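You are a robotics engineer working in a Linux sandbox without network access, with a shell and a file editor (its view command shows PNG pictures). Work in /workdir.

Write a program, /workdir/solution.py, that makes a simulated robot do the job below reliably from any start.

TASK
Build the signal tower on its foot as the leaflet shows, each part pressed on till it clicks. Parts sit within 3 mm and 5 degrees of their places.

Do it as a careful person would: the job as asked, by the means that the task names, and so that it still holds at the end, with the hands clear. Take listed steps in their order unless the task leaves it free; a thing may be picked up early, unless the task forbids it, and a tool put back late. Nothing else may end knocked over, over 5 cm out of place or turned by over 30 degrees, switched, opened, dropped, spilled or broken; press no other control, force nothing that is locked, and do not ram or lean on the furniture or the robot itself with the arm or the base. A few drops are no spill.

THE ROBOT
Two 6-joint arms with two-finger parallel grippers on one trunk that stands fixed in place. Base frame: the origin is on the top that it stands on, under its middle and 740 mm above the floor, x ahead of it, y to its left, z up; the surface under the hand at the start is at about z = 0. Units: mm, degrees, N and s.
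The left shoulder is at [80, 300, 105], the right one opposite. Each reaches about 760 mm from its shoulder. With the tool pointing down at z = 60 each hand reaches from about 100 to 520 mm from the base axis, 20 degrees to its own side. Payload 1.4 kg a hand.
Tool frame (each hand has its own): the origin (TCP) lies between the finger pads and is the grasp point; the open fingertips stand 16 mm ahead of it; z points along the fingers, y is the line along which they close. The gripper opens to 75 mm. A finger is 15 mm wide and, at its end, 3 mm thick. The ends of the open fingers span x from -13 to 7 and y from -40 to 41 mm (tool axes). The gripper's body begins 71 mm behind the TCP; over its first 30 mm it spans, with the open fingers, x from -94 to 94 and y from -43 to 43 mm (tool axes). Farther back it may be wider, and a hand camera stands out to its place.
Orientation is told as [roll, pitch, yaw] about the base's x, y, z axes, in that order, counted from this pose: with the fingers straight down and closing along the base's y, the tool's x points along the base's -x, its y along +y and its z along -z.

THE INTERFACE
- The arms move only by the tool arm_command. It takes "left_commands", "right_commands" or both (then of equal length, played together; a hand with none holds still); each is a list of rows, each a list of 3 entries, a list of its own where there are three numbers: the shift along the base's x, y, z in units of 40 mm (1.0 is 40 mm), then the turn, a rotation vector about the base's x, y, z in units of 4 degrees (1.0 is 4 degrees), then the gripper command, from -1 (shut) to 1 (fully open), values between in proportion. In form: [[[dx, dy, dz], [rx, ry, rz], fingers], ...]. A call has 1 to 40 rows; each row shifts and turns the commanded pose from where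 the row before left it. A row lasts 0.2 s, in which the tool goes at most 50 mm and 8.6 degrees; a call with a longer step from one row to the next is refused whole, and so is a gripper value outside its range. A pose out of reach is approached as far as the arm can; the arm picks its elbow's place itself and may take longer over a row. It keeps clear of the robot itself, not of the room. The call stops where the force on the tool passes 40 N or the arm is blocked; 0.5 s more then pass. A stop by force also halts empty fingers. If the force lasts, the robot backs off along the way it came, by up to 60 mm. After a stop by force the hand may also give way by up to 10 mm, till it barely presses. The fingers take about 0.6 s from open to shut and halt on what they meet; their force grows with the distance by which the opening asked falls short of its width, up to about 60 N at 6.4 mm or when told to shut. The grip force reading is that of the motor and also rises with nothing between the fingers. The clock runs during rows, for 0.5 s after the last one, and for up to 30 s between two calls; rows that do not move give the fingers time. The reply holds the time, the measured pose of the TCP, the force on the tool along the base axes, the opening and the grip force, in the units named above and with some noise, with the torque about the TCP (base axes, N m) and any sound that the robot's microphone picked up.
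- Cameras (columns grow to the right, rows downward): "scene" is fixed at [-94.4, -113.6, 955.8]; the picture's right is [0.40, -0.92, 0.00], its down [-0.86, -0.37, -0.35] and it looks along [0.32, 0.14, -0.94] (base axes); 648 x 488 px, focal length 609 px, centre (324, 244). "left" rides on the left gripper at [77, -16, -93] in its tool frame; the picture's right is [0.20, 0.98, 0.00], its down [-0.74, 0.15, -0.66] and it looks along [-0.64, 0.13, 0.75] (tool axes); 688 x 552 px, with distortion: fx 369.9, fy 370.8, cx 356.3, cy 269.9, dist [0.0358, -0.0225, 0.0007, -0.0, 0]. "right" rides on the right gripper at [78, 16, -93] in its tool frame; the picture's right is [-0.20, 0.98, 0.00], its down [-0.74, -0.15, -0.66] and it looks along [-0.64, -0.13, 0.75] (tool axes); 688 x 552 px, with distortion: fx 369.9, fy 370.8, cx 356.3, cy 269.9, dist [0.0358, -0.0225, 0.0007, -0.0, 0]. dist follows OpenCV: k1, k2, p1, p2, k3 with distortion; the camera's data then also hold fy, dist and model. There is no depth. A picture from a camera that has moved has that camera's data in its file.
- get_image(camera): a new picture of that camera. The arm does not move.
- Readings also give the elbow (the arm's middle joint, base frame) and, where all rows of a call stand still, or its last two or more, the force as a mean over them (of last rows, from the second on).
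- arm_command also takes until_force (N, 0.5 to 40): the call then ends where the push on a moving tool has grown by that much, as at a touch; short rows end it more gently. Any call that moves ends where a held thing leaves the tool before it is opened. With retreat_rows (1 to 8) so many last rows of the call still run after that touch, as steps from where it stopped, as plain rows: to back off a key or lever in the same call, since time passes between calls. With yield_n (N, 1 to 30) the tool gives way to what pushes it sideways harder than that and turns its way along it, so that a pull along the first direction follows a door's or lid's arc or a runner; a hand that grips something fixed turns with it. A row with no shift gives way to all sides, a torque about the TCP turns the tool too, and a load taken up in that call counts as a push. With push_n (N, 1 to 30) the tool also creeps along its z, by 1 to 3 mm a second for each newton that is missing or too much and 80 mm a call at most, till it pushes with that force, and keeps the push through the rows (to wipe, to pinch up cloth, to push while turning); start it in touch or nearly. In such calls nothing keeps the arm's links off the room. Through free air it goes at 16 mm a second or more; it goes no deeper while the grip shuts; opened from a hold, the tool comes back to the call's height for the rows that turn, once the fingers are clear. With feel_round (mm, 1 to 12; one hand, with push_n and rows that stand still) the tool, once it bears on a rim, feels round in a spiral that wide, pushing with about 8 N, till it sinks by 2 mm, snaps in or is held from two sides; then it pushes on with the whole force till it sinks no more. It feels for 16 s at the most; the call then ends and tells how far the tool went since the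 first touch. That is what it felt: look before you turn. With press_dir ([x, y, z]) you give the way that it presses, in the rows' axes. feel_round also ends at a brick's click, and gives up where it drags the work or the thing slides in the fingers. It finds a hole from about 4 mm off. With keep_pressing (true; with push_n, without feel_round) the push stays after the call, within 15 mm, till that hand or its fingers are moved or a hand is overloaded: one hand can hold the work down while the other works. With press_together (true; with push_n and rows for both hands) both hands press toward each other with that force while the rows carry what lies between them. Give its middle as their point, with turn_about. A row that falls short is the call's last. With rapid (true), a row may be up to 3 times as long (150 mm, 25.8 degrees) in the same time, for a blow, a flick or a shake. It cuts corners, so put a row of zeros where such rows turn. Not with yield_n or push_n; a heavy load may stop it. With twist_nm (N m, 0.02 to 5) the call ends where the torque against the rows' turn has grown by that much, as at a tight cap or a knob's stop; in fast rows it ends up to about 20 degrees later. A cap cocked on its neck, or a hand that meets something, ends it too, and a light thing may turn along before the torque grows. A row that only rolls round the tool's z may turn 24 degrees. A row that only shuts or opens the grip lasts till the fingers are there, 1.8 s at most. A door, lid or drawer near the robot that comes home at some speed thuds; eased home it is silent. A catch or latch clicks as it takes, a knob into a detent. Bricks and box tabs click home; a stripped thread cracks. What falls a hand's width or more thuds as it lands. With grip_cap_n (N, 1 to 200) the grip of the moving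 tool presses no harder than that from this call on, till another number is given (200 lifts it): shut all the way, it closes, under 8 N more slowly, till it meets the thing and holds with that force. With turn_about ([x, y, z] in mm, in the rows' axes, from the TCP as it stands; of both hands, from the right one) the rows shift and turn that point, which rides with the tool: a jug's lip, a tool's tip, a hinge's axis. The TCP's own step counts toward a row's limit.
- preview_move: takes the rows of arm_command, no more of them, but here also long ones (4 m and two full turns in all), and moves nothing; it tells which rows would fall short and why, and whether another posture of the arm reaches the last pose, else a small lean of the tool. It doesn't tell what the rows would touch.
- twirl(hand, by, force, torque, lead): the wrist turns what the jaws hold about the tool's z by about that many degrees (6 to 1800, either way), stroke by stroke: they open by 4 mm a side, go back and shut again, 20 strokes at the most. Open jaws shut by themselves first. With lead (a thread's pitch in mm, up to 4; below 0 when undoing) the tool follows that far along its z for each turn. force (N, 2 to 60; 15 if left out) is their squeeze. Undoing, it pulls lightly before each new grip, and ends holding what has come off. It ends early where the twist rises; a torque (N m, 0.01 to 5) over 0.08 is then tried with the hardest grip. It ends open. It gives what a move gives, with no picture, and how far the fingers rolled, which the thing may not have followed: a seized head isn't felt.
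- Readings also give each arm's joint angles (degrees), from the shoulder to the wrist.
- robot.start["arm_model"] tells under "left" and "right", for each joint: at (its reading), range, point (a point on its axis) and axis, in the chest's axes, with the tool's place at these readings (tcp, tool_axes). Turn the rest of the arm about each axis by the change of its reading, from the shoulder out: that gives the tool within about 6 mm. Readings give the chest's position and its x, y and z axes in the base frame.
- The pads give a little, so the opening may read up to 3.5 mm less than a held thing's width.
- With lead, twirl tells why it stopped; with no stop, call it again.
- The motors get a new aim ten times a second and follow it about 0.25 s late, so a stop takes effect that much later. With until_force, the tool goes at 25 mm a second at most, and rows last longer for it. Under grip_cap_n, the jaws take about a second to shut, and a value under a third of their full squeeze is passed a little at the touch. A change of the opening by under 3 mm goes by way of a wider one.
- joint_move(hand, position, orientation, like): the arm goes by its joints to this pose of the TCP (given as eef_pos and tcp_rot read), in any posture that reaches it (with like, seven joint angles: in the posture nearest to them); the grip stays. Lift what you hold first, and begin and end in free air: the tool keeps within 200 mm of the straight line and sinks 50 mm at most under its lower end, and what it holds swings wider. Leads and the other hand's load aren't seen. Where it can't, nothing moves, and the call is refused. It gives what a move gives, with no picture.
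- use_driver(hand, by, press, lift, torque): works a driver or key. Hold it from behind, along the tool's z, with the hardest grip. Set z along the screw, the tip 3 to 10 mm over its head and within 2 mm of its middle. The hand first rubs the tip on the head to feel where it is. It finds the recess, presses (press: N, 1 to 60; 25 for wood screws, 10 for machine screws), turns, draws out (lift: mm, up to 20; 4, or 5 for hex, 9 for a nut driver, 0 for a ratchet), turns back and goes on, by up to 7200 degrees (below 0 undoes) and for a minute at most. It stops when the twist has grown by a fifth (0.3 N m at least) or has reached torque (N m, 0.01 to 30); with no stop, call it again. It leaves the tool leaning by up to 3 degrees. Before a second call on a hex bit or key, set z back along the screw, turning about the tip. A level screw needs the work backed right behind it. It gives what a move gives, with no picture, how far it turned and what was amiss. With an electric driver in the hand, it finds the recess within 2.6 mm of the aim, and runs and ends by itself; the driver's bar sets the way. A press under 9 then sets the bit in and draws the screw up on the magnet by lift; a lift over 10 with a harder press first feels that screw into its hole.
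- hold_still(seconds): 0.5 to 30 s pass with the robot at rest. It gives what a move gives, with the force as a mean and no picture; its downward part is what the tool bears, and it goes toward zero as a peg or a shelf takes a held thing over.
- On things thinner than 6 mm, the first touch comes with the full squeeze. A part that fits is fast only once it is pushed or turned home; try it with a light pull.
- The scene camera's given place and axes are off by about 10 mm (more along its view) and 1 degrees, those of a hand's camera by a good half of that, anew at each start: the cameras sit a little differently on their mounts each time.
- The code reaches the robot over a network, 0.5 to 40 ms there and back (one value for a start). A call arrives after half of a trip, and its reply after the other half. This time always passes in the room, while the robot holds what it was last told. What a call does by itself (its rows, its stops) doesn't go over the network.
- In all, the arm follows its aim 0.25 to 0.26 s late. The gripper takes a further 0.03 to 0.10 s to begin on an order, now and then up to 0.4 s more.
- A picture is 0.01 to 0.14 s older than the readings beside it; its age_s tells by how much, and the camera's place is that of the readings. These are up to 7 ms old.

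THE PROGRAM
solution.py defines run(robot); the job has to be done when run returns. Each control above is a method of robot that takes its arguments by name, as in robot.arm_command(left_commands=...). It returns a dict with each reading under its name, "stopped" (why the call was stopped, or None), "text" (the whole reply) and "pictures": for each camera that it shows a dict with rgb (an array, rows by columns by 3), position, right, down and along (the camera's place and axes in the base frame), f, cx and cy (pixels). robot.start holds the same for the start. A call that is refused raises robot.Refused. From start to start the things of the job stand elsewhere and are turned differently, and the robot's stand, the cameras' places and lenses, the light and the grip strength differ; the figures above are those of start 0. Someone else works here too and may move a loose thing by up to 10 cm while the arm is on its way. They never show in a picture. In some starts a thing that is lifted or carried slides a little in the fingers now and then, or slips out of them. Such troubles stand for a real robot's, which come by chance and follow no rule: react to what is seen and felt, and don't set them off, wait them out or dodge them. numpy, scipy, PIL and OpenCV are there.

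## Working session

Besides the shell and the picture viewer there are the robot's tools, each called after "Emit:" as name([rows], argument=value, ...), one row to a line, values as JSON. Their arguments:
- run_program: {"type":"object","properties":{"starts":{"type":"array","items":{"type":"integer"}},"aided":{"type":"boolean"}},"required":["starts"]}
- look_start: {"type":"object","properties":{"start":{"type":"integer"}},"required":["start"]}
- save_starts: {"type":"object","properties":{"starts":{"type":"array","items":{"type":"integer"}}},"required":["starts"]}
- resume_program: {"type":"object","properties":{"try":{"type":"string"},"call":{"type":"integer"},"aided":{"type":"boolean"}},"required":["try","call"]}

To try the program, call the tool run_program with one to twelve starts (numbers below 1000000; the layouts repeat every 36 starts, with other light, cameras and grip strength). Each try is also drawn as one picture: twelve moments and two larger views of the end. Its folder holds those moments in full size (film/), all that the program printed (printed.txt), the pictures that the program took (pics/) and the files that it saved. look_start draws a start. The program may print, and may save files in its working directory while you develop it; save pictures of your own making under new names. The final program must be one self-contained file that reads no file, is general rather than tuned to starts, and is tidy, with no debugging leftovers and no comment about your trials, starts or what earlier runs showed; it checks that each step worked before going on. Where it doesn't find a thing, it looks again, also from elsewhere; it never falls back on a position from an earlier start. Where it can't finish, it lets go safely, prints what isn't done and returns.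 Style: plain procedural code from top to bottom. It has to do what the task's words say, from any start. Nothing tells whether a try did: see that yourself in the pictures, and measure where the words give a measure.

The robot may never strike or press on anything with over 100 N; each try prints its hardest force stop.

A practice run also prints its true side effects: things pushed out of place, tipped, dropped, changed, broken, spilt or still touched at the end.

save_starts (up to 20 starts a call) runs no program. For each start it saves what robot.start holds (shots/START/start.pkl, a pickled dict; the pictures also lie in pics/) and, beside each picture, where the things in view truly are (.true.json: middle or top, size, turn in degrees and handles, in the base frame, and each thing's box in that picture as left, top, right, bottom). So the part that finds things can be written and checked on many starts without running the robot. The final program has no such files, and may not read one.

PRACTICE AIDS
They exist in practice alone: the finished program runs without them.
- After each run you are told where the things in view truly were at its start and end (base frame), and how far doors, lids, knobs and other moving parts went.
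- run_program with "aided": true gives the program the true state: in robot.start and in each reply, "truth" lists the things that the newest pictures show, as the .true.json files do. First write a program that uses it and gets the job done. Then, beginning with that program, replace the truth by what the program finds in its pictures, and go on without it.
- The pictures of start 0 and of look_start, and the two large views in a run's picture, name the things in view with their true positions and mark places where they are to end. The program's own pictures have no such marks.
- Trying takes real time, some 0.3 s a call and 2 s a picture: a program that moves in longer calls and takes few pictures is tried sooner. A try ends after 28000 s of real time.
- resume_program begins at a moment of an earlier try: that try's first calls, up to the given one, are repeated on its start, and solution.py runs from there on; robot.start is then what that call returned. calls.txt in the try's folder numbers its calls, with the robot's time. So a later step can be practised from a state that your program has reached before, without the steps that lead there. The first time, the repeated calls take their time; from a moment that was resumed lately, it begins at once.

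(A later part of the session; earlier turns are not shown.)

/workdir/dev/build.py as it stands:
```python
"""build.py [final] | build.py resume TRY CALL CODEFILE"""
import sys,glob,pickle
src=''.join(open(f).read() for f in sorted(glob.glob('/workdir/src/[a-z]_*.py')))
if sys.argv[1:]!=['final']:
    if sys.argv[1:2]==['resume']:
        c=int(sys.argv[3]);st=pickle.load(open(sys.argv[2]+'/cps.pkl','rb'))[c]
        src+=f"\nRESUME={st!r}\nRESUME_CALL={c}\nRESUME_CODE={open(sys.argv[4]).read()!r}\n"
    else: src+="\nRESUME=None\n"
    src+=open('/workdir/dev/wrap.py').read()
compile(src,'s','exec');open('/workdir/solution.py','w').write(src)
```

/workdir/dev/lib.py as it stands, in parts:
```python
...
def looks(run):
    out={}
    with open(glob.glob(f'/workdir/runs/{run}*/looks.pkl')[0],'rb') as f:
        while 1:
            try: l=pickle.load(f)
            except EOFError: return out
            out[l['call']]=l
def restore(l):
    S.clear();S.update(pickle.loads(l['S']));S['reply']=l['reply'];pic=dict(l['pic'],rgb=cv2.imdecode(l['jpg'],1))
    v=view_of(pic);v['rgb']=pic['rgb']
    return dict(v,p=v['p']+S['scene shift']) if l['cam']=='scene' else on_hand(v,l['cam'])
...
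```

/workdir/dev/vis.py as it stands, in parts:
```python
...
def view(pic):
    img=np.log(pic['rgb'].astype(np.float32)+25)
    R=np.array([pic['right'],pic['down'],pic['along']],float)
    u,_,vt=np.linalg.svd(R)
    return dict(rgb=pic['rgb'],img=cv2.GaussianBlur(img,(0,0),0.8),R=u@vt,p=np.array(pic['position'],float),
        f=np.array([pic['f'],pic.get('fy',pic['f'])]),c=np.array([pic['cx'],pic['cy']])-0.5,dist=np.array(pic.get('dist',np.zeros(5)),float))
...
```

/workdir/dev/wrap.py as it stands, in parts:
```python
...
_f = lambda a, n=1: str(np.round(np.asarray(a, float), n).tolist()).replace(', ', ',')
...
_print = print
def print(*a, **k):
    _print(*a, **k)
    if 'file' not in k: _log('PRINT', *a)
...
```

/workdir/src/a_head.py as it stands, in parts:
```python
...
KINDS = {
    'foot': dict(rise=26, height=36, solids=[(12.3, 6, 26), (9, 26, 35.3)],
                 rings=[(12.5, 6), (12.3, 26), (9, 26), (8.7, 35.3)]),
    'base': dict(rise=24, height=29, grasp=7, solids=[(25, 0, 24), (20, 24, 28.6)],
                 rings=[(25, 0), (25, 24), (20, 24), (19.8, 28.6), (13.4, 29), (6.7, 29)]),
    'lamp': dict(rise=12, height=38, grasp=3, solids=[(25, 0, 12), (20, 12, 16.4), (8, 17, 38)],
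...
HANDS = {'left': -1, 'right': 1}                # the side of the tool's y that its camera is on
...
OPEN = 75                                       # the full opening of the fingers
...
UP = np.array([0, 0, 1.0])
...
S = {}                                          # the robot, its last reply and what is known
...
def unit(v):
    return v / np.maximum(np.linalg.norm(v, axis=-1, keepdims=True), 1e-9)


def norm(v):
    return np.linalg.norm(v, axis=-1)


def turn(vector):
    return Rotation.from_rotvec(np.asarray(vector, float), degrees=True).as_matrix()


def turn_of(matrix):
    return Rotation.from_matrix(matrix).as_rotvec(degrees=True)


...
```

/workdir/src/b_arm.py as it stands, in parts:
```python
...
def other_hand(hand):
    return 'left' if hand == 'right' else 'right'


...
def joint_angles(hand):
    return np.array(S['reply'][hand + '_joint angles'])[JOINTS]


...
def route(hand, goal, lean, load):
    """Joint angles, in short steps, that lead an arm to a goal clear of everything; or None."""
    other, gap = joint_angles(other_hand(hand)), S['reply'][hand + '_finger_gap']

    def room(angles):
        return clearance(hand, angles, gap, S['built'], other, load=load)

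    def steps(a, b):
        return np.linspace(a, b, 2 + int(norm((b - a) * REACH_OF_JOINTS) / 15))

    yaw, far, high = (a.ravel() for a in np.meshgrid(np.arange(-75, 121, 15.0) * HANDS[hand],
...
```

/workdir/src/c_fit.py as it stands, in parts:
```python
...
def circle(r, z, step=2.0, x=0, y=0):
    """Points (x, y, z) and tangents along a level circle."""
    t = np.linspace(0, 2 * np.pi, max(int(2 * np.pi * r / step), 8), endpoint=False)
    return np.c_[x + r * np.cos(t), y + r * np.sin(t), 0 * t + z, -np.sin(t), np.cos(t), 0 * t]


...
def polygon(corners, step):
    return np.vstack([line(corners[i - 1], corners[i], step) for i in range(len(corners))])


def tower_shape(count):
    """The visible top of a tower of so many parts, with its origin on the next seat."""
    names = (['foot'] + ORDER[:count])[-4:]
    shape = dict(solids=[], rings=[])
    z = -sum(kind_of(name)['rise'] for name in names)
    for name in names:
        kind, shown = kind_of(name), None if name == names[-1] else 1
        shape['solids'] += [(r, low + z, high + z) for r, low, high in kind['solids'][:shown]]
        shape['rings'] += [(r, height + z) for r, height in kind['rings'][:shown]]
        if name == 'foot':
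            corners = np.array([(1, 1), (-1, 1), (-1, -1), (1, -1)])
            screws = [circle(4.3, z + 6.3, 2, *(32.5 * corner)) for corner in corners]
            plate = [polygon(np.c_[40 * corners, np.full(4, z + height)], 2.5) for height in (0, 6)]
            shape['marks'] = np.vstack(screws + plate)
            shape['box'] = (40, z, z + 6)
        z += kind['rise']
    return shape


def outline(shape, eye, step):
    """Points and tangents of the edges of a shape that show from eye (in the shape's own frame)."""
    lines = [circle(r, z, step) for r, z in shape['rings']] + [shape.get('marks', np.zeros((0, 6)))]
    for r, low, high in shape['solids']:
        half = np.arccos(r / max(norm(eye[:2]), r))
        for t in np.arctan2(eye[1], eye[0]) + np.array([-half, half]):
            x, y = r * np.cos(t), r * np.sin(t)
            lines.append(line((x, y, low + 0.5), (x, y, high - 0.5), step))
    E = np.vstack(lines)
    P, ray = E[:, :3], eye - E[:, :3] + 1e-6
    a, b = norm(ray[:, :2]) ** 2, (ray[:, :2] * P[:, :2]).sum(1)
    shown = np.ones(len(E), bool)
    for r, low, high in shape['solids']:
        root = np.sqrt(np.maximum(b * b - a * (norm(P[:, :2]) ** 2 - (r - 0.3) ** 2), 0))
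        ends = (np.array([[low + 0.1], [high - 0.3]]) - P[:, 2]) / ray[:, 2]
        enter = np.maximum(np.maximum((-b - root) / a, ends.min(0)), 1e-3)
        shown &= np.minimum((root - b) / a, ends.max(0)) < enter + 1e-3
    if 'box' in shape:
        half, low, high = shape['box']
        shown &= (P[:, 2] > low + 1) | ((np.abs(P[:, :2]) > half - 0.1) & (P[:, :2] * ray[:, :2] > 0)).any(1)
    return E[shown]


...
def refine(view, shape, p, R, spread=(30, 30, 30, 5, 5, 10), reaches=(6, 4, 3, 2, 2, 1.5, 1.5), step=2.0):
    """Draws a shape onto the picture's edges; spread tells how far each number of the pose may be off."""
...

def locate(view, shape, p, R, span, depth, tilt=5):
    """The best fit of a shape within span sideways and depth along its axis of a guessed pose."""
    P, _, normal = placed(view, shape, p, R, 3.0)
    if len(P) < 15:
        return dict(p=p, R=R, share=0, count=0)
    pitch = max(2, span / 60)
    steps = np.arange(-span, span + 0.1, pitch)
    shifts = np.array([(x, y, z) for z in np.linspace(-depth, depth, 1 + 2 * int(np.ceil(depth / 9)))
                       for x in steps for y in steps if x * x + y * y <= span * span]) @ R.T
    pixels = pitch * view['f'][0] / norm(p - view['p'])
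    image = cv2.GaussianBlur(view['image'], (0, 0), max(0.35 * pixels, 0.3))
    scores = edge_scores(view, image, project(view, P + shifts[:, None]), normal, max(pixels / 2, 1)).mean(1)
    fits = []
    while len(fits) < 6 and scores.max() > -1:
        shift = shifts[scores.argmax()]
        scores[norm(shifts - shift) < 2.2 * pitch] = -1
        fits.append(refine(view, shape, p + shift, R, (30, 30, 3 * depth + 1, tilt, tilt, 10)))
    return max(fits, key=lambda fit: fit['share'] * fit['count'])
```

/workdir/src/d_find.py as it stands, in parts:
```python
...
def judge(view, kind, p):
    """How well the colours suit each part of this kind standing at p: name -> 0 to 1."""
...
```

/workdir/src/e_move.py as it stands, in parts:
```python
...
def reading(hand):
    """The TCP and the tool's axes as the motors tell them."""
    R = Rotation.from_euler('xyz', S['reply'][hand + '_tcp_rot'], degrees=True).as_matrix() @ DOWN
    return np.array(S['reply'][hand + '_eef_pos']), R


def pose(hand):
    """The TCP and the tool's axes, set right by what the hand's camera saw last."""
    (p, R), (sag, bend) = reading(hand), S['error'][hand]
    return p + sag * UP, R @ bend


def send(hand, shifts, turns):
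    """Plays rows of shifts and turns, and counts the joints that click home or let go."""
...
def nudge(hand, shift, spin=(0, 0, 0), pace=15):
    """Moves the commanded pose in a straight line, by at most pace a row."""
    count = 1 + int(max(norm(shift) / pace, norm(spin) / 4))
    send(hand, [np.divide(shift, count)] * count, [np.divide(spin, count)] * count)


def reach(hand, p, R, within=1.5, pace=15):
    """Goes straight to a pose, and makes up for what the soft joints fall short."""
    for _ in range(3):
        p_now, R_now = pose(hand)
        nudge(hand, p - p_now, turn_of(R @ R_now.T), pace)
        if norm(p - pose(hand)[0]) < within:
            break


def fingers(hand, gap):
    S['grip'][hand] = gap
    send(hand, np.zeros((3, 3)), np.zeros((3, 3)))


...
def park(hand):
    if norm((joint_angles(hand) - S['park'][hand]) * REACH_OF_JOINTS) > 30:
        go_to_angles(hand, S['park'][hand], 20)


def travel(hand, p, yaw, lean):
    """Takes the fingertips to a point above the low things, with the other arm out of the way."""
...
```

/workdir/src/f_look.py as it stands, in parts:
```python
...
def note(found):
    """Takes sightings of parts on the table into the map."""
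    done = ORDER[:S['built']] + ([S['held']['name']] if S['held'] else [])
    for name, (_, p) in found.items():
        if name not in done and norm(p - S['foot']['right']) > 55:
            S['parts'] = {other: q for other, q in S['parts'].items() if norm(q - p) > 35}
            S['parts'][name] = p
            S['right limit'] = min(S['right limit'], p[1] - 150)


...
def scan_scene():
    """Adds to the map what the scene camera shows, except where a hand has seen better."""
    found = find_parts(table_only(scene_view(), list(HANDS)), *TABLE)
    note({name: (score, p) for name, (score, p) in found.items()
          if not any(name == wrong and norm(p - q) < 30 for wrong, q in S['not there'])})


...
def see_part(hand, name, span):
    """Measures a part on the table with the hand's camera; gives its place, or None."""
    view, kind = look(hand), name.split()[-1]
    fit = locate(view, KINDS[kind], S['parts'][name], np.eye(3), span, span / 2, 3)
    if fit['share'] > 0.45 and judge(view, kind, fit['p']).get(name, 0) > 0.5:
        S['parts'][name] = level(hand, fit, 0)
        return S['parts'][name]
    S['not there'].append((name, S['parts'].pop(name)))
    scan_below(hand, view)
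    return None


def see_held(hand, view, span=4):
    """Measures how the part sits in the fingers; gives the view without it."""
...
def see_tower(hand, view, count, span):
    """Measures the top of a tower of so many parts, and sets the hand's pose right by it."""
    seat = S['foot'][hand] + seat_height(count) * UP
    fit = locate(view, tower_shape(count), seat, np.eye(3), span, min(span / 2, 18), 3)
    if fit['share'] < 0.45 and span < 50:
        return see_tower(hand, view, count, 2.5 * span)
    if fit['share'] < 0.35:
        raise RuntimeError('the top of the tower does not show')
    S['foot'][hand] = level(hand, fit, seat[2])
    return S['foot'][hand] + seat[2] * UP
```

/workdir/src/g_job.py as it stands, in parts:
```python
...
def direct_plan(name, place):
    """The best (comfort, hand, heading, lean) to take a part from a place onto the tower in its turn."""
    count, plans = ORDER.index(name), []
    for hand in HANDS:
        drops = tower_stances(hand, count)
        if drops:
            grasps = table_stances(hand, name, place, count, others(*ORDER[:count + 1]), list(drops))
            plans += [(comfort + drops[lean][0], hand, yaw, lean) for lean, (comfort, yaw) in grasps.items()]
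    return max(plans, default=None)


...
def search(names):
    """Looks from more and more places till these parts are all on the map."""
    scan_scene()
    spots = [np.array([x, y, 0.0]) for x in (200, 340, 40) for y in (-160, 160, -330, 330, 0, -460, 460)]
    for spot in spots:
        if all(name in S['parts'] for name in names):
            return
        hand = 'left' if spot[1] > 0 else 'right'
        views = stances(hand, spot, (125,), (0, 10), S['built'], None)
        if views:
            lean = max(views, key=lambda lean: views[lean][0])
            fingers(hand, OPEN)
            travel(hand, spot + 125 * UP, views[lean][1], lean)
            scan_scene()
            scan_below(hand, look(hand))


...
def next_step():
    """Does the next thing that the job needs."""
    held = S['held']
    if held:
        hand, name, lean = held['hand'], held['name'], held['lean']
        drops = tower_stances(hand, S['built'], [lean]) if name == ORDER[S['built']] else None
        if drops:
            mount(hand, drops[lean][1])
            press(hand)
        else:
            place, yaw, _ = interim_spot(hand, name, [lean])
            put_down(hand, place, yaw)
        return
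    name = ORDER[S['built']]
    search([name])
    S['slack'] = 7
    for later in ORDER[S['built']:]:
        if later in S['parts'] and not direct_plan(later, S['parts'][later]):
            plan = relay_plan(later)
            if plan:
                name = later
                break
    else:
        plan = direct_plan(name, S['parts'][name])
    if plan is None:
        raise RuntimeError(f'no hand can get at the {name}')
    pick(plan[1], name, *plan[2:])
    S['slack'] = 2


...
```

View /workdir/dev/v.png

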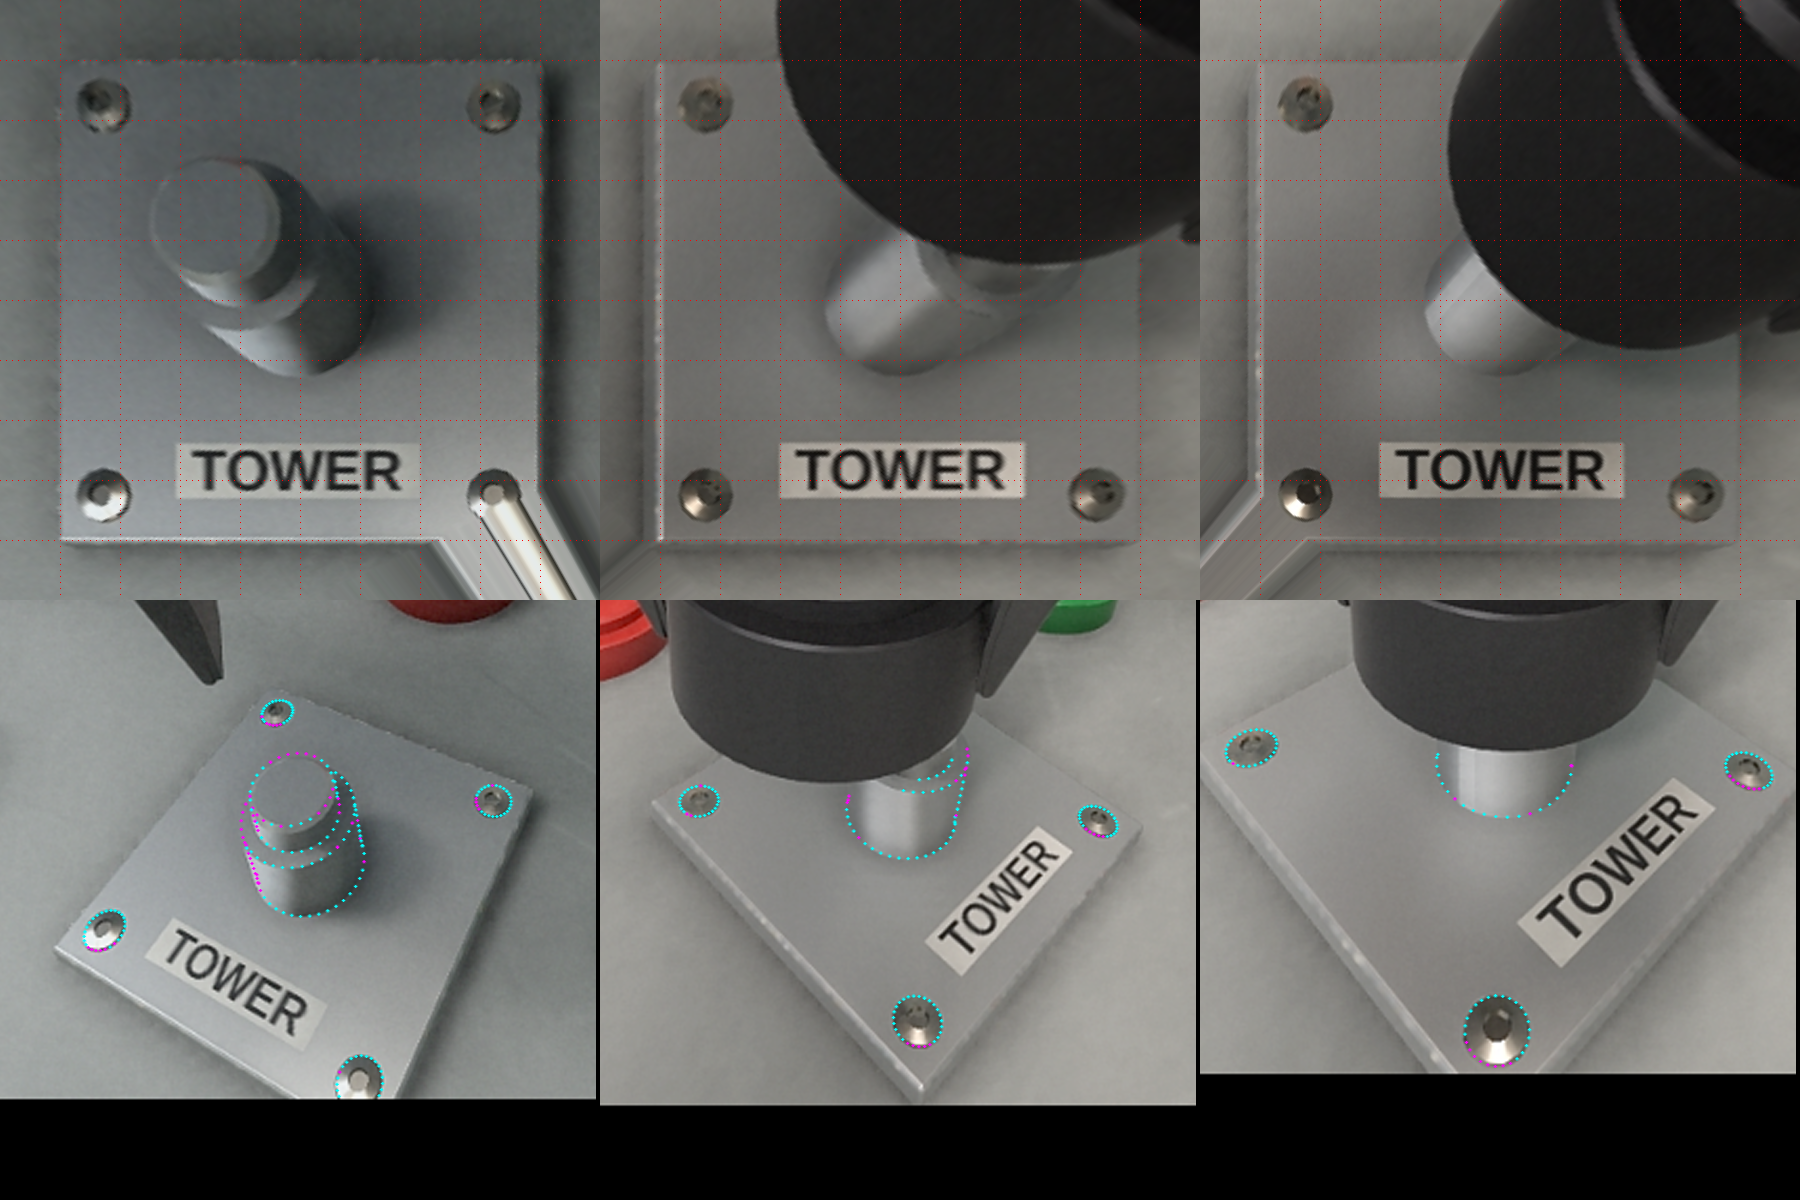

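```bash
cd /workdir; python3 - <<'E'
s=open('src/c_fit.py').read()
a=s.index("            screws = [circle");b=s.index("        z += kind['rise']")
s=s[:a]+"""            screws = [circle(4.45, z + 6.2, 1.5, *(32.5 * corner)) for corner in corners]
            plate = polygon(np.c_[39.7 * corners, np.full(4, z + 5.8)], 4)
            label = polygon(np.c_[corners * [4.6, 20.4] - [28.3, 0], np.full(4, z + 6)], 3)
            shape['marks'] = np.vstack(screws + [plate, label])
"""+s[b:]
a=s.index("    if 'box' in shape:");b=s.index("    return E[shown]")
s=s[:a]+s[b:]
a=s.index("    fits = []\n    while");
s=s[:a]+"""    starts = []
    while len(starts) < 6 and scores.max() > -1:
        starts.append((p + shifts[scores.argmax()], R))
        scores[norm(p + shifts - starts[-1][0]) < 2.2 * pitch] = -1
    best = dict(share=0, count=-1)
    for _ in range(5):
        fit = max((refine(view, shape, *start, (30, 30, 3 * depth + 1, tilt, tilt, 10)) for start in starts),
                  key=lambda fit: fit['share'] * fit['count'])
        if fit['share'] * fit['count'] < 1.02 * best['share'] * best['count']:
            break
        best = fit
        if best['share'] > 0.8 or not depth:
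            break
        away = unit(best['p'] - view['p'])
        starts = [(best['p'] + far * away, best['R']) for far in (-8, -4, 4, 8)]
        starts += [(best['p'], best['R'] @ turn(angle * axis)) for axis in np.eye(3) for angle in (-3, 3)]
    return best


"""
open('src/c_fit.py','w').write(s)
s=open('src/a_head.py').read()
s=s.replace("solids=[(12.3, 6, 26), (9, 26, 35.3)]","solids=[(12.4, 6, 26), (9, 26, 35.2)]").replace("rings=[(12.5, 6), (12.3, 26), (9, 26), (8.7, 35.3)]","rings=[(12.5, 6), (12.3, 25.8), (9, 26), (8.7, 35.2)]")
open('src/a_head.py','w').write(s)
E
cat > dev/t10.py <<'E'
exec(open('/workdir/dev/lib.py').read())
L=looks('014');rng=np.random.default_rng(0);np.set_printoptions(linewidth=200)
for c,ref in ((7,(281.7,-63.2,9)),(24,(281.7,-91.3,.5)),(30,(280.7,-89.6,0)),(38,(281.9,-89.1,.6))):
    v=restore(L[c]);h=L[c]['cam'];w=see_held(h,v) if S['held'] else v;o=[];t=time.time()
    for k in range(10):
        f=locate(w,tower_shape(0),np.array(ref)+26*UP+rng.uniform(-14,14,3),turn(rng.uniform(-4,4,3)),30,15,3);o.append(np.r_[f['share'],f['p'],turn_of(f['R'])])
    o=np.array(o);print(c,(time.time()-t)/10,o[:,0].round(2),np.median(o,0).round(1),norm(o[:,1:4]-np.median(o,0)[1:4]).round(1))
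E
python3 dev/t10.py
```

```text
7 0.5023205757141114 [0.77 0.45 0.76 0.76 0.78 0.77 0.51 0.76 0.52 0.75] [  0.8 279.5 -64.6  35.5   2.7  -3.9   3.1] [ 0.3 11.9  0.1  0.1  0.3  0.2  0.6  0.1  0.7  0.1]
24 0.3979490756988525 [0.8  0.4  0.8  0.79 0.8  0.8  0.8  0.81 0.79 0.79] [ 8.000e-01  2.816e+02 -9.160e+01  2.620e+01 -2.000e-01 -6.000e-01 -1.500e+00] [0.  6.3 0.3 0.  0.  0.  0.  0.1 0.1 0. ]
30 0.40685834884643557 [0.74 0.75 0.74 0.75 0.74 0.74 0.75 0.75 0.47 0.75] [ 7.000e-01  2.815e+02 -9.100e+01  2.510e+01 -1.600e+00 -2.000e-01 -1.800e+00] [0.  0.  0.  0.  0.6 0.  0.  0.  9.  0. ]
38 0.41605701446533205 [0.77 0.77 0.78 0.78 0.77 0.77 0.78 0.78 0.77 0.78] [ 8.000e-01  2.818e+02 -8.980e+01  2.600e+01  2.000e-01 -1.000e+00 -1.700e+00] [0.  0.  0.2 0.2 0.  0.  0.  0.  0.  0. ]
```

```bash
cd /workdir; cat > /tmp/x.py <<'E'
h='left'
def P(): return np.array(S['reply'][h+'_eef_pos'])
nudge(h,40*UP);p0=P();c=np.zeros(3)
def rep(t): _print(t,'cmd',_f(c),'err',_f(P()-p0-c),_f(S['reply'][h+'_tcp_rot']))
for i in range(3): S['reply']=S['robot'].hold_still(seconds=1);rep('hold')
for d in [(1,0,0)]*3+[(-1,0,0)]*3+[(0,1,0)]*3+[(0,-1,0)]*3+[(0,0,-1)]*3+[(0,0,1)]*3:
    nudge(h,d);c+=d;rep('step')
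rng=np.random.default_rng(0)
for i in range(8):
    d=rng.uniform(-1.5,1.5,3)-c*.5
    path=np.array([d+np.array([1,1,1.])*a*(-1)**k for k,a in enumerate((3,2.5,2,1.5,1,.5,0,0))])
    send(h,np.diff(np.vstack([[0,0,0],path]),axis=0),np.zeros((8,3)));c+=d;rep('dither')
for i in range(8):
    d=rng.uniform(-1.5,1.5,3)-c*.5;a=np.array([-4,-3,8.])
    path=np.array([d+a*k for k in (1,1,.8,.6,.4,.2,0)])
    send(h,np.diff(np.vstack([[0,0,0],path]),axis=0),np.zeros((7,3)));c+=d;rep('oneside')
for i in range(6):
    d=rng.uniform(-1.5,1.5,3)-c*.5
    send(h,[d/6]*6,np.zeros((6,3)));c+=d;rep('slow')
E
python3 dev/build.py resume runs/014_start6 22 /tmp/x.py
```

```text
(no output)
```

Emit:
resume_program(try="runs/014_start6", call=22)

```text
start 6: the program ran to its end; ended at 91 s after 44 calls; force stops 0; side effects: st cup is still touched; picture: runs/015_start6/film.png
truly, at the start (base frame, mm): black terminal base middle [367.0, 41.0, 15.0], turned 36.0 degrees; green lamp unit middle [313.0, -193.0, 19.0], turned -72.0 degrees; green lens middle [246.0, 60.0, 19.0], turned 9.0 degrees; yellow lamp unit middle [315.0, 161.0, 19.0], turned 117.0 degrees; yellow lens middle [239.0, -276.0, 19.0], turned 159.0 degrees; red lamp unit middle [390.0, -64.0, 19.0], turned 102.0 degrees; red lens middle [146.0, -176.0, 19.0], turned 25.0 degrees; grey buzzer middle [433.0, -329.0, 14.0], turned 9.0 degrees; white top cap middle [179.0, 181.0, 9.0], turned 164.0 degrees; orange finger pin middle [320.0, 355.0, 24.0], turned -90.0 degrees; orange finger pin middle [320.0, 395.0, 24.0], turned -90.0 degrees; orange finger pin middle [320.0, 435.0, 24.0], turned -90.0 degrees; brass air fitting middle [225.0, 458.0, 20.0], turned -90.0 degrees; leaflet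 middle [585.0, -92.0, 133.0], turned -91.0 degrees; leaflet middle [549.0, 620.0, 133.0], turned -90.0 degrees
truly, at the end (base frame, mm): black terminal base middle [367.0, 40.0, 120.0], turned 36.0 degrees; green lamp unit middle [313.0, -193.0, 19.0], turned -72.0 degrees; green lens middle [246.0, 60.0, 19.0], turned 9.0 degrees; yellow lamp unit middle [315.0, 161.0, 19.0], turned 117.0 degrees; yellow lens middle [239.0, -276.0, 19.0], turned 159.0 degrees; red lamp unit middle [390.0, -64.0, 19.0], turned 102.0 degrees; red lens middle [146.0, -176.0, 19.0], turned 25.0 degrees; grey buzzer middle [433.0, -329.0, 14.0], turned 9.0 degrees; white top cap middle [179.0, 181.0, 9.0], turned 164.0 degrees; leaflet middle [585.0, -92.0, 133.0], turned -91.0 degrees; orange finger pin middle [320.0, 435.0, 24.0], turned -90.0 degrees; brass air fitting middle [225.0, 412.0, 20.0], turned -90.0 degrees; orange finger pin middle [320.0, 475.0, 24.0], turned -90.0 degrees
 [0.4,-20.6,-38.0]
step cmd [2.0,0.0,0.0] err [0.5,0.2,1.7] [0.4,-20.6,-37.8]
step cmd [3.0,0.0,0.0] err [0.3,0.3,1.9] [0.4,-20.6,-37.8]
step cmd [2.0,0.0,0.0] err [0.3,-0.2,1.9] [0.4,-20.6,-37.9]
step cmd [1.0,0.0,0.0] err [0.5,0.0,1.1] [0.4,-20.4,-38.0]
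step cmd [0.0,0.0,0.0] err [0.5,0.1,1.1] [0.4,-20.4,-38.0]
step cmd [0.0,1.0,0.0] err [-0.4,-0.5,1.0] [0.4,-20.3,-38.1]
step cmd [0.0,2.0,0.0] err [-1.2,0.2,0.1] [0.4,-20.1,-37.9]
step cmd [0.0,3.0,0.0] err [-1.0,-0.5,0.2] [0.4,-20.1,-37.9]
step cmd [0.0,2.0,0.0] err [-1.0,0.5,0.2] [0.4,-20.1,-37.9]
step cmd [0.0,1.0,0.0] err [0.2,-0.2,2.3] [0.4,-20.5,-37.9]
step cmd [0.0,0.0,0.0] err [0.0,0.2,2.4] [0.4,-20.6,-38.1]
step cmd [0.0,0.0,-1.0] err [-1.2,0.5,1.4] [0.4,-20.3,-38.1]
step cmd [0.0,0.0,-2.0] err [-1.3,0.6,2.4] [0.4,-20.3,-38.1]
step cmd [0.0,0.0,-3.0] err [-0.7,0.9,2.0] [0.4,-20.3,-38.0]
step cmd [0.0,0.0,-2.0] err [-1.0,0.6,1.1] [0.4,-20.3,-38.1]
step cmd [0.0,0.0,-1.0] err [0.0,-0.1,1.7] [0.4,-20.6,-38.1]
step cmd [0.0,0.0,0.0] err [0.3,-0.4,2.2] [0.4,-20.6,-38.1]
dither cmd [0.4,-0.7,-1.4] err [-0.5,0.2,1.7] [0.4,-20.4,-37.9]
dither cmd [-1.2,0.6,0.5] err [0.4,0.0,1.1] [0.4,-20.4,-37.9]
dither cmd [-0.3,1.0,0.4] err [-0.3,0.1,1.3] [0.4,-20.3,-37.9]
dither cmd [1.2,1.4,-1.3] err [-1.1,-0.1,1.6] [0.5,-20.4,-38.0]
dither cmd [1.6,-0.7,0.0] err [-0.3,-0.2,1.6] [0.4,-20.5,-37.9]
dither cmd [-0.1,0.8,0.1] err [-0.6,0.0,0.3] [0.4,-20.2,-37.9]
dither cmd [-0.7,0.1,-1.3] err [-0.9,0.3,0.4] [0.4,-20.3,-37.9]
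dither cmd [-1.5,0.6,-0.2] err [0.2,-0.6,1.9] [0.4,-20.4,-37.9]
oneside cmd [-0.4,-0.1,1.4] err [-1.0,-0.1,2.2] [0.3,-20.3,-37.6]
oneside cmd [1.2,0.5,1.1] err [-1.2,0.7,3.0] [0.4,-20.3,-37.6]
oneside cmd [1.2,-0.1,-0.5] err [-0.7,0.8,2.3] [0.4,-20.4,-37.6]
oneside cmd [1.3,0.0,-0.8] err [-0.9,-0.0,2.7] [0.4,-20.4,-37.7]
oneside cmd [0.6,1.2,0.9] err [-1.2,-0.4,1.7] [0.4,-20.3,-37.6]
oneside cmd [-0.1,0.8,-0.1] err [-1.5,-0.2,1.5] [0.4,-20.2,-37.6]
oneside cmd [0.2,-0.1,-0.4] err [-0.5,0.2,3.0] [0.4,-20.4,-37.6]
oneside cmd [1.3,-0.9,0.2] err [-1.7,-0.2,2.0] [0.3,-20.3,-37.6]
slow cmd [-0.6,0.6,1.0] err [-1.1,-0.6,-0.2] [0.4,-20.1,-37.6]
slow cmd [-1.1,1.4,-0.8] err [-0.5,-0.6,0.4] [0.4,-20.1,-37.6]
slow cmd [-1.0,-0.3,-0.6] err [-1.4,-0.1,-0.3] [0.4,-20.1,-37.8]
slow cmd [0.4,-1.0,-1.6] err [-1.2,-0.1,1.6] [0.4,-20.3,-37.7]
slow cmd [-0.1,-1.4,-2.0] err [-1.3,-0.4,2.0] [0.4,-20.3,-37.8]
slow cmd [0.2,-1.3,-0.5] err [-1.3,-0.2,0.8] [0.4,-20.4,-37.8]
END built 0 clicks 0 calls 66 pics 0 real 86 cpu 0
```

```bash
cd /workdir; head -4 runs/015_start6/printed.txt; python3 - <<'E'
s=open('src/e_move.py').read()
a=s.index("def reach(");b=s.index("def fingers(")
s=s[:a]+'''def reach(hand, p, R, within=1.5, pace=15):
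    """Goes straight to a pose, and makes up for what the soft joints fall short or overshoot."""
    p_now, R_now = pose(hand)
    nudge(hand, p - p_now, turn_of(R @ R_now.T), pace)
    for _ in range(6):
        miss = p - pose(hand)[0]
        if norm(miss[:2]) < within and abs(miss[2]) < max(within, 1.2):
            break
        nudge(hand, 0.7 * miss, pace=1.5)


'''+s[b:]
open('src/e_move.py','w').write(s)

s=open('src/c_fit.py').read()
s=s.replace('''def locate(view, shape, p, R, span, depth, tilt=5):
    """The best fit of a shape within span sideways and depth along its axis of a guessed pose."""
''','''def locate(view, shape, p, R, span, depth, tilt=5):
    """The best fit of a shape within span sideways and depth along its axis of a guessed pose."""
''')
s=s.replace('''    return best

''','''    return best


def locate_upright(view, shape, p, span):
    """Fits a thing that stands upright, seen by a hand that may be turned some degrees from its reading."""
    fits = []
    for guess in np.vstack([np.zeros(3), 4 * np.eye(3), -4 * np.eye(3)]):
        fits.append(locate(view, shape, p, turn(guess), span, min(span / 2, 18), 3))
        if fits[-1]['share'] > 0.6:
            break
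    return max(fits, key=lambda fit: fit['share'] * fit['count'])

''')
open('src/c_fit.py','w').write(s)

s=open('src/f_look.py').read()
s=s.replace("""    fit = locate(view, KINDS[kind], S['parts'][name], np.eye(3), span, span / 2, 3)
    if fit['share'] > 0.45 and judge(view, kind, fit['p']).get(name, 0) > 0.5:""","""    fit = locate_upright(view, KINDS[kind], S['parts'][name], span)
    if fit['share'] > 0.45 and (span < 12 or judge(view, kind, fit['p']).get(name, 0) > 0.5):""")
s=s.replace("    fit = locate(view, tower_shape(count), seat, np.eye(3), span, min(span / 2, 18), 3)\n","    fit = locate_upright(view, tower_shape(count), seat, span)\n")
s=s.replace("""    for name, (_, p) in found.items():
        if name not in done and norm(p - S['foot']['right']) > 55:
""","""    for name, (score, p) in found.items():
        news = name not in S['parts'] and all(norm(q - p) > 35 for q in S['parts'].values())
        if name not in done and norm(p - S['foot']['right']) > 55 and (score > 0.85 or news):
""")
open('src/f_look.py','w').write(s)
s=open('src/g_job.py').read()
s=s.replace("""    for hand in HANDS:
        park(hand)
    scan_scene()
    hand =""","""    for hand in HANDS:
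        park(hand)
    scan_scene()
    hand =""")
s=s.replace("    search([name])\n","    if name not in S['parts']:\n        search([name])\n")
s=s.replace("""    fingers(hand, OPEN)
    travel(hand, expected""","""    S['grip'][hand] = OPEN
    travel(hand, expected""")
open('src/g_job.py','w').write(s)
s=open('src/e_move.py').read()
s=s.replace("other, gap","other, gap")
open('src/e_move.py','w').write(s)
s=open('src/b_arm.py').read()
s=s.replace("other, gap = joint_angles(other_hand(hand)), S['reply'][hand + '_finger_gap']","other, gap = joint_angles(other_hand(hand)), max(S['reply'][hand + '_finger_gap'], S['grip'][hand])")
open('src/b_arm.py','w').write(s)
E
python3 dev/build.py
```

```text
hold cmd [0.0,0.0,0.0] err [0.3,0.5,0.2] [0.4,-20.3,-38.0]
hold cmd [0.0,0.0,0.0] err [0.3,0.5,0.3] [0.4,-20.3,-38.0]
hold cmd [0.0,0.0,0.0] err [0.4,0.4,0.4] [0.4,-20.3,-38.0]
step cmd [1.0,0.0,0.0] err [0.4,-0.1,1.5] [0.4,-20.6,-38.0]
```

Emit:
run_program(starts=[6], aided=true)

```text
start 6: the program crashed; ended at 315 s after 309 calls; force stops 0; side effects: st red lens is still touched; picture: runs/016_start6/film.png
truly, at the start (base frame, mm): black terminal base middle [367.0, 41.0, 15.0], turned 36.0 degrees; green lamp unit middle [313.0, -193.0, 19.0], turned -72.0 degrees; green lens middle [246.0, 60.0, 19.0], turned 9.0 degrees; yellow lamp unit middle [315.0, 161.0, 19.0], turned 117.0 degrees; yellow lens middle [239.0, -276.0, 19.0], turned 159.0 degrees; red lamp unit middle [390.0, -64.0, 19.0], turned 102.0 degrees; red lens middle [146.0, -176.0, 19.0], turned 25.0 degrees; grey buzzer middle [433.0, -329.0, 14.0], turned 9.0 degrees; white top cap middle [179.0, 181.0, 9.0], turned 164.0 degrees; orange finger pin middle [320.0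, 355.0, 24.0], turned -90.0 degrees; orange finger pin middle [320.0, 395.0, 24.0], turned -90.0 degrees; orange finger pin middle [320.0, 435.0, 24.0], turned -90.0 degrees; brass air fitting middle [225.0, 458.0, 20.0], turned -90.0 degrees; leaflet middle [585.0, -92.0, 133.0], turned -91.0 degrees; leaflet middle [549.0, 620.0, 133.0], turned -90.0 degrees
truly, at the end (base frame, mm): black terminal base middle [282.0, -83.0, 43.0], turned 15.0 degrees; green lamp unit middle [286.0, -89.0, 71.0], turned -51.0 degrees; green lens middle [287.0, -93.0, 82.0], turned -7.0 degrees; yellow lamp unit middle [292.0, -100.0, 113.0], turned 80.0 degrees; yellow lens middle [293.0, -102.0, 124.0], turned -135.0 degrees; red lamp unit middle [298.0, -110.0, 156.0], turned 155.0 degrees; red lens middle [301.0, -112.0, 184.0], turned 39.0 degrees; grey buzzer middle [433.0, -329.0, 14.0], turned 9.0 degrees; white top cap middle [179.0, 181.0, 9.0], turned 164.0 degrees; leaflet middle [585.0, -92.0, 133.0], turned -91.0 degrees
the fingers did not close on the red lamp
[275] heard: pop, pop, pop
[285] heard: snap, snap
[302] heard: snap, pop
[307] heard: pop
END built 6 clicks 3 calls 309 pics 77 real 465 cpu 38
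Traceback (most recent call last):
  File "solution.py", line 1131, in run
    _run(_Spy(robot))
    ~~~~^^^^^^^^^^^^^
  File "solution.py", line 1057, in run
    next_step()
    ~~~~~~~~~^^
  File "solution.py", line 1098, in w
    out = fn(*a, **k)
  File "solution.py", line 1014, in next_step
    mount(hand, drops[lean][1])
    ~~~~~^^^^^^^^^^^^^^^^^^^^^^
  File "solution.py", line 1098, in w
    out = fn(*a, **k)
  File "solution.py", line 980, in mount
    seat = see_tower(hand, see_held(hand, look(hand)), count, 6)
                           ~~~~~~~~^^^^^^^^^^^^^^^^^^
  File "solution.py", line 1098, in w
    out = fn(*a, **k)
  File "solution.py", line 792, in see_held
    fit = locate(view, kind_of(held['name']), p + R @ held['p'], R @ held['R'], span, span / 2)
  File "solution.py", line 1098, in w
    out = fn(*a, **k)
  File "solution.py", line 425, in locate
    P, _, normal = placed(view, shape, p, R, 3.0)
                   ~~~~~~^^^^^^^^^^^^^^^^^^^^^^^^
  File "solution.py", line 377, in placed
    keep = in_sight(view, uv)
  File "solution.py", line 300, in in_sight
    return sample(view['mask'], uv, outside=1) < 0.01
           ~~~~~~^^^^^^^^^^^^^^^^^^^^^^^^^^^^^
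  File "solution.py", line 295, in sample
    out = cv2.remap(image, grid, None, cv2.INTER_LINEAR, borderMode=border, borderValue=outside or 0)
cv2.error: OpenCV(4.12.0) /io/opencv/modules/imgproc/src/imgwarp.cpp:1703: error: (-215:Assertion failed) !_map1.empty() in function 'remap'
```

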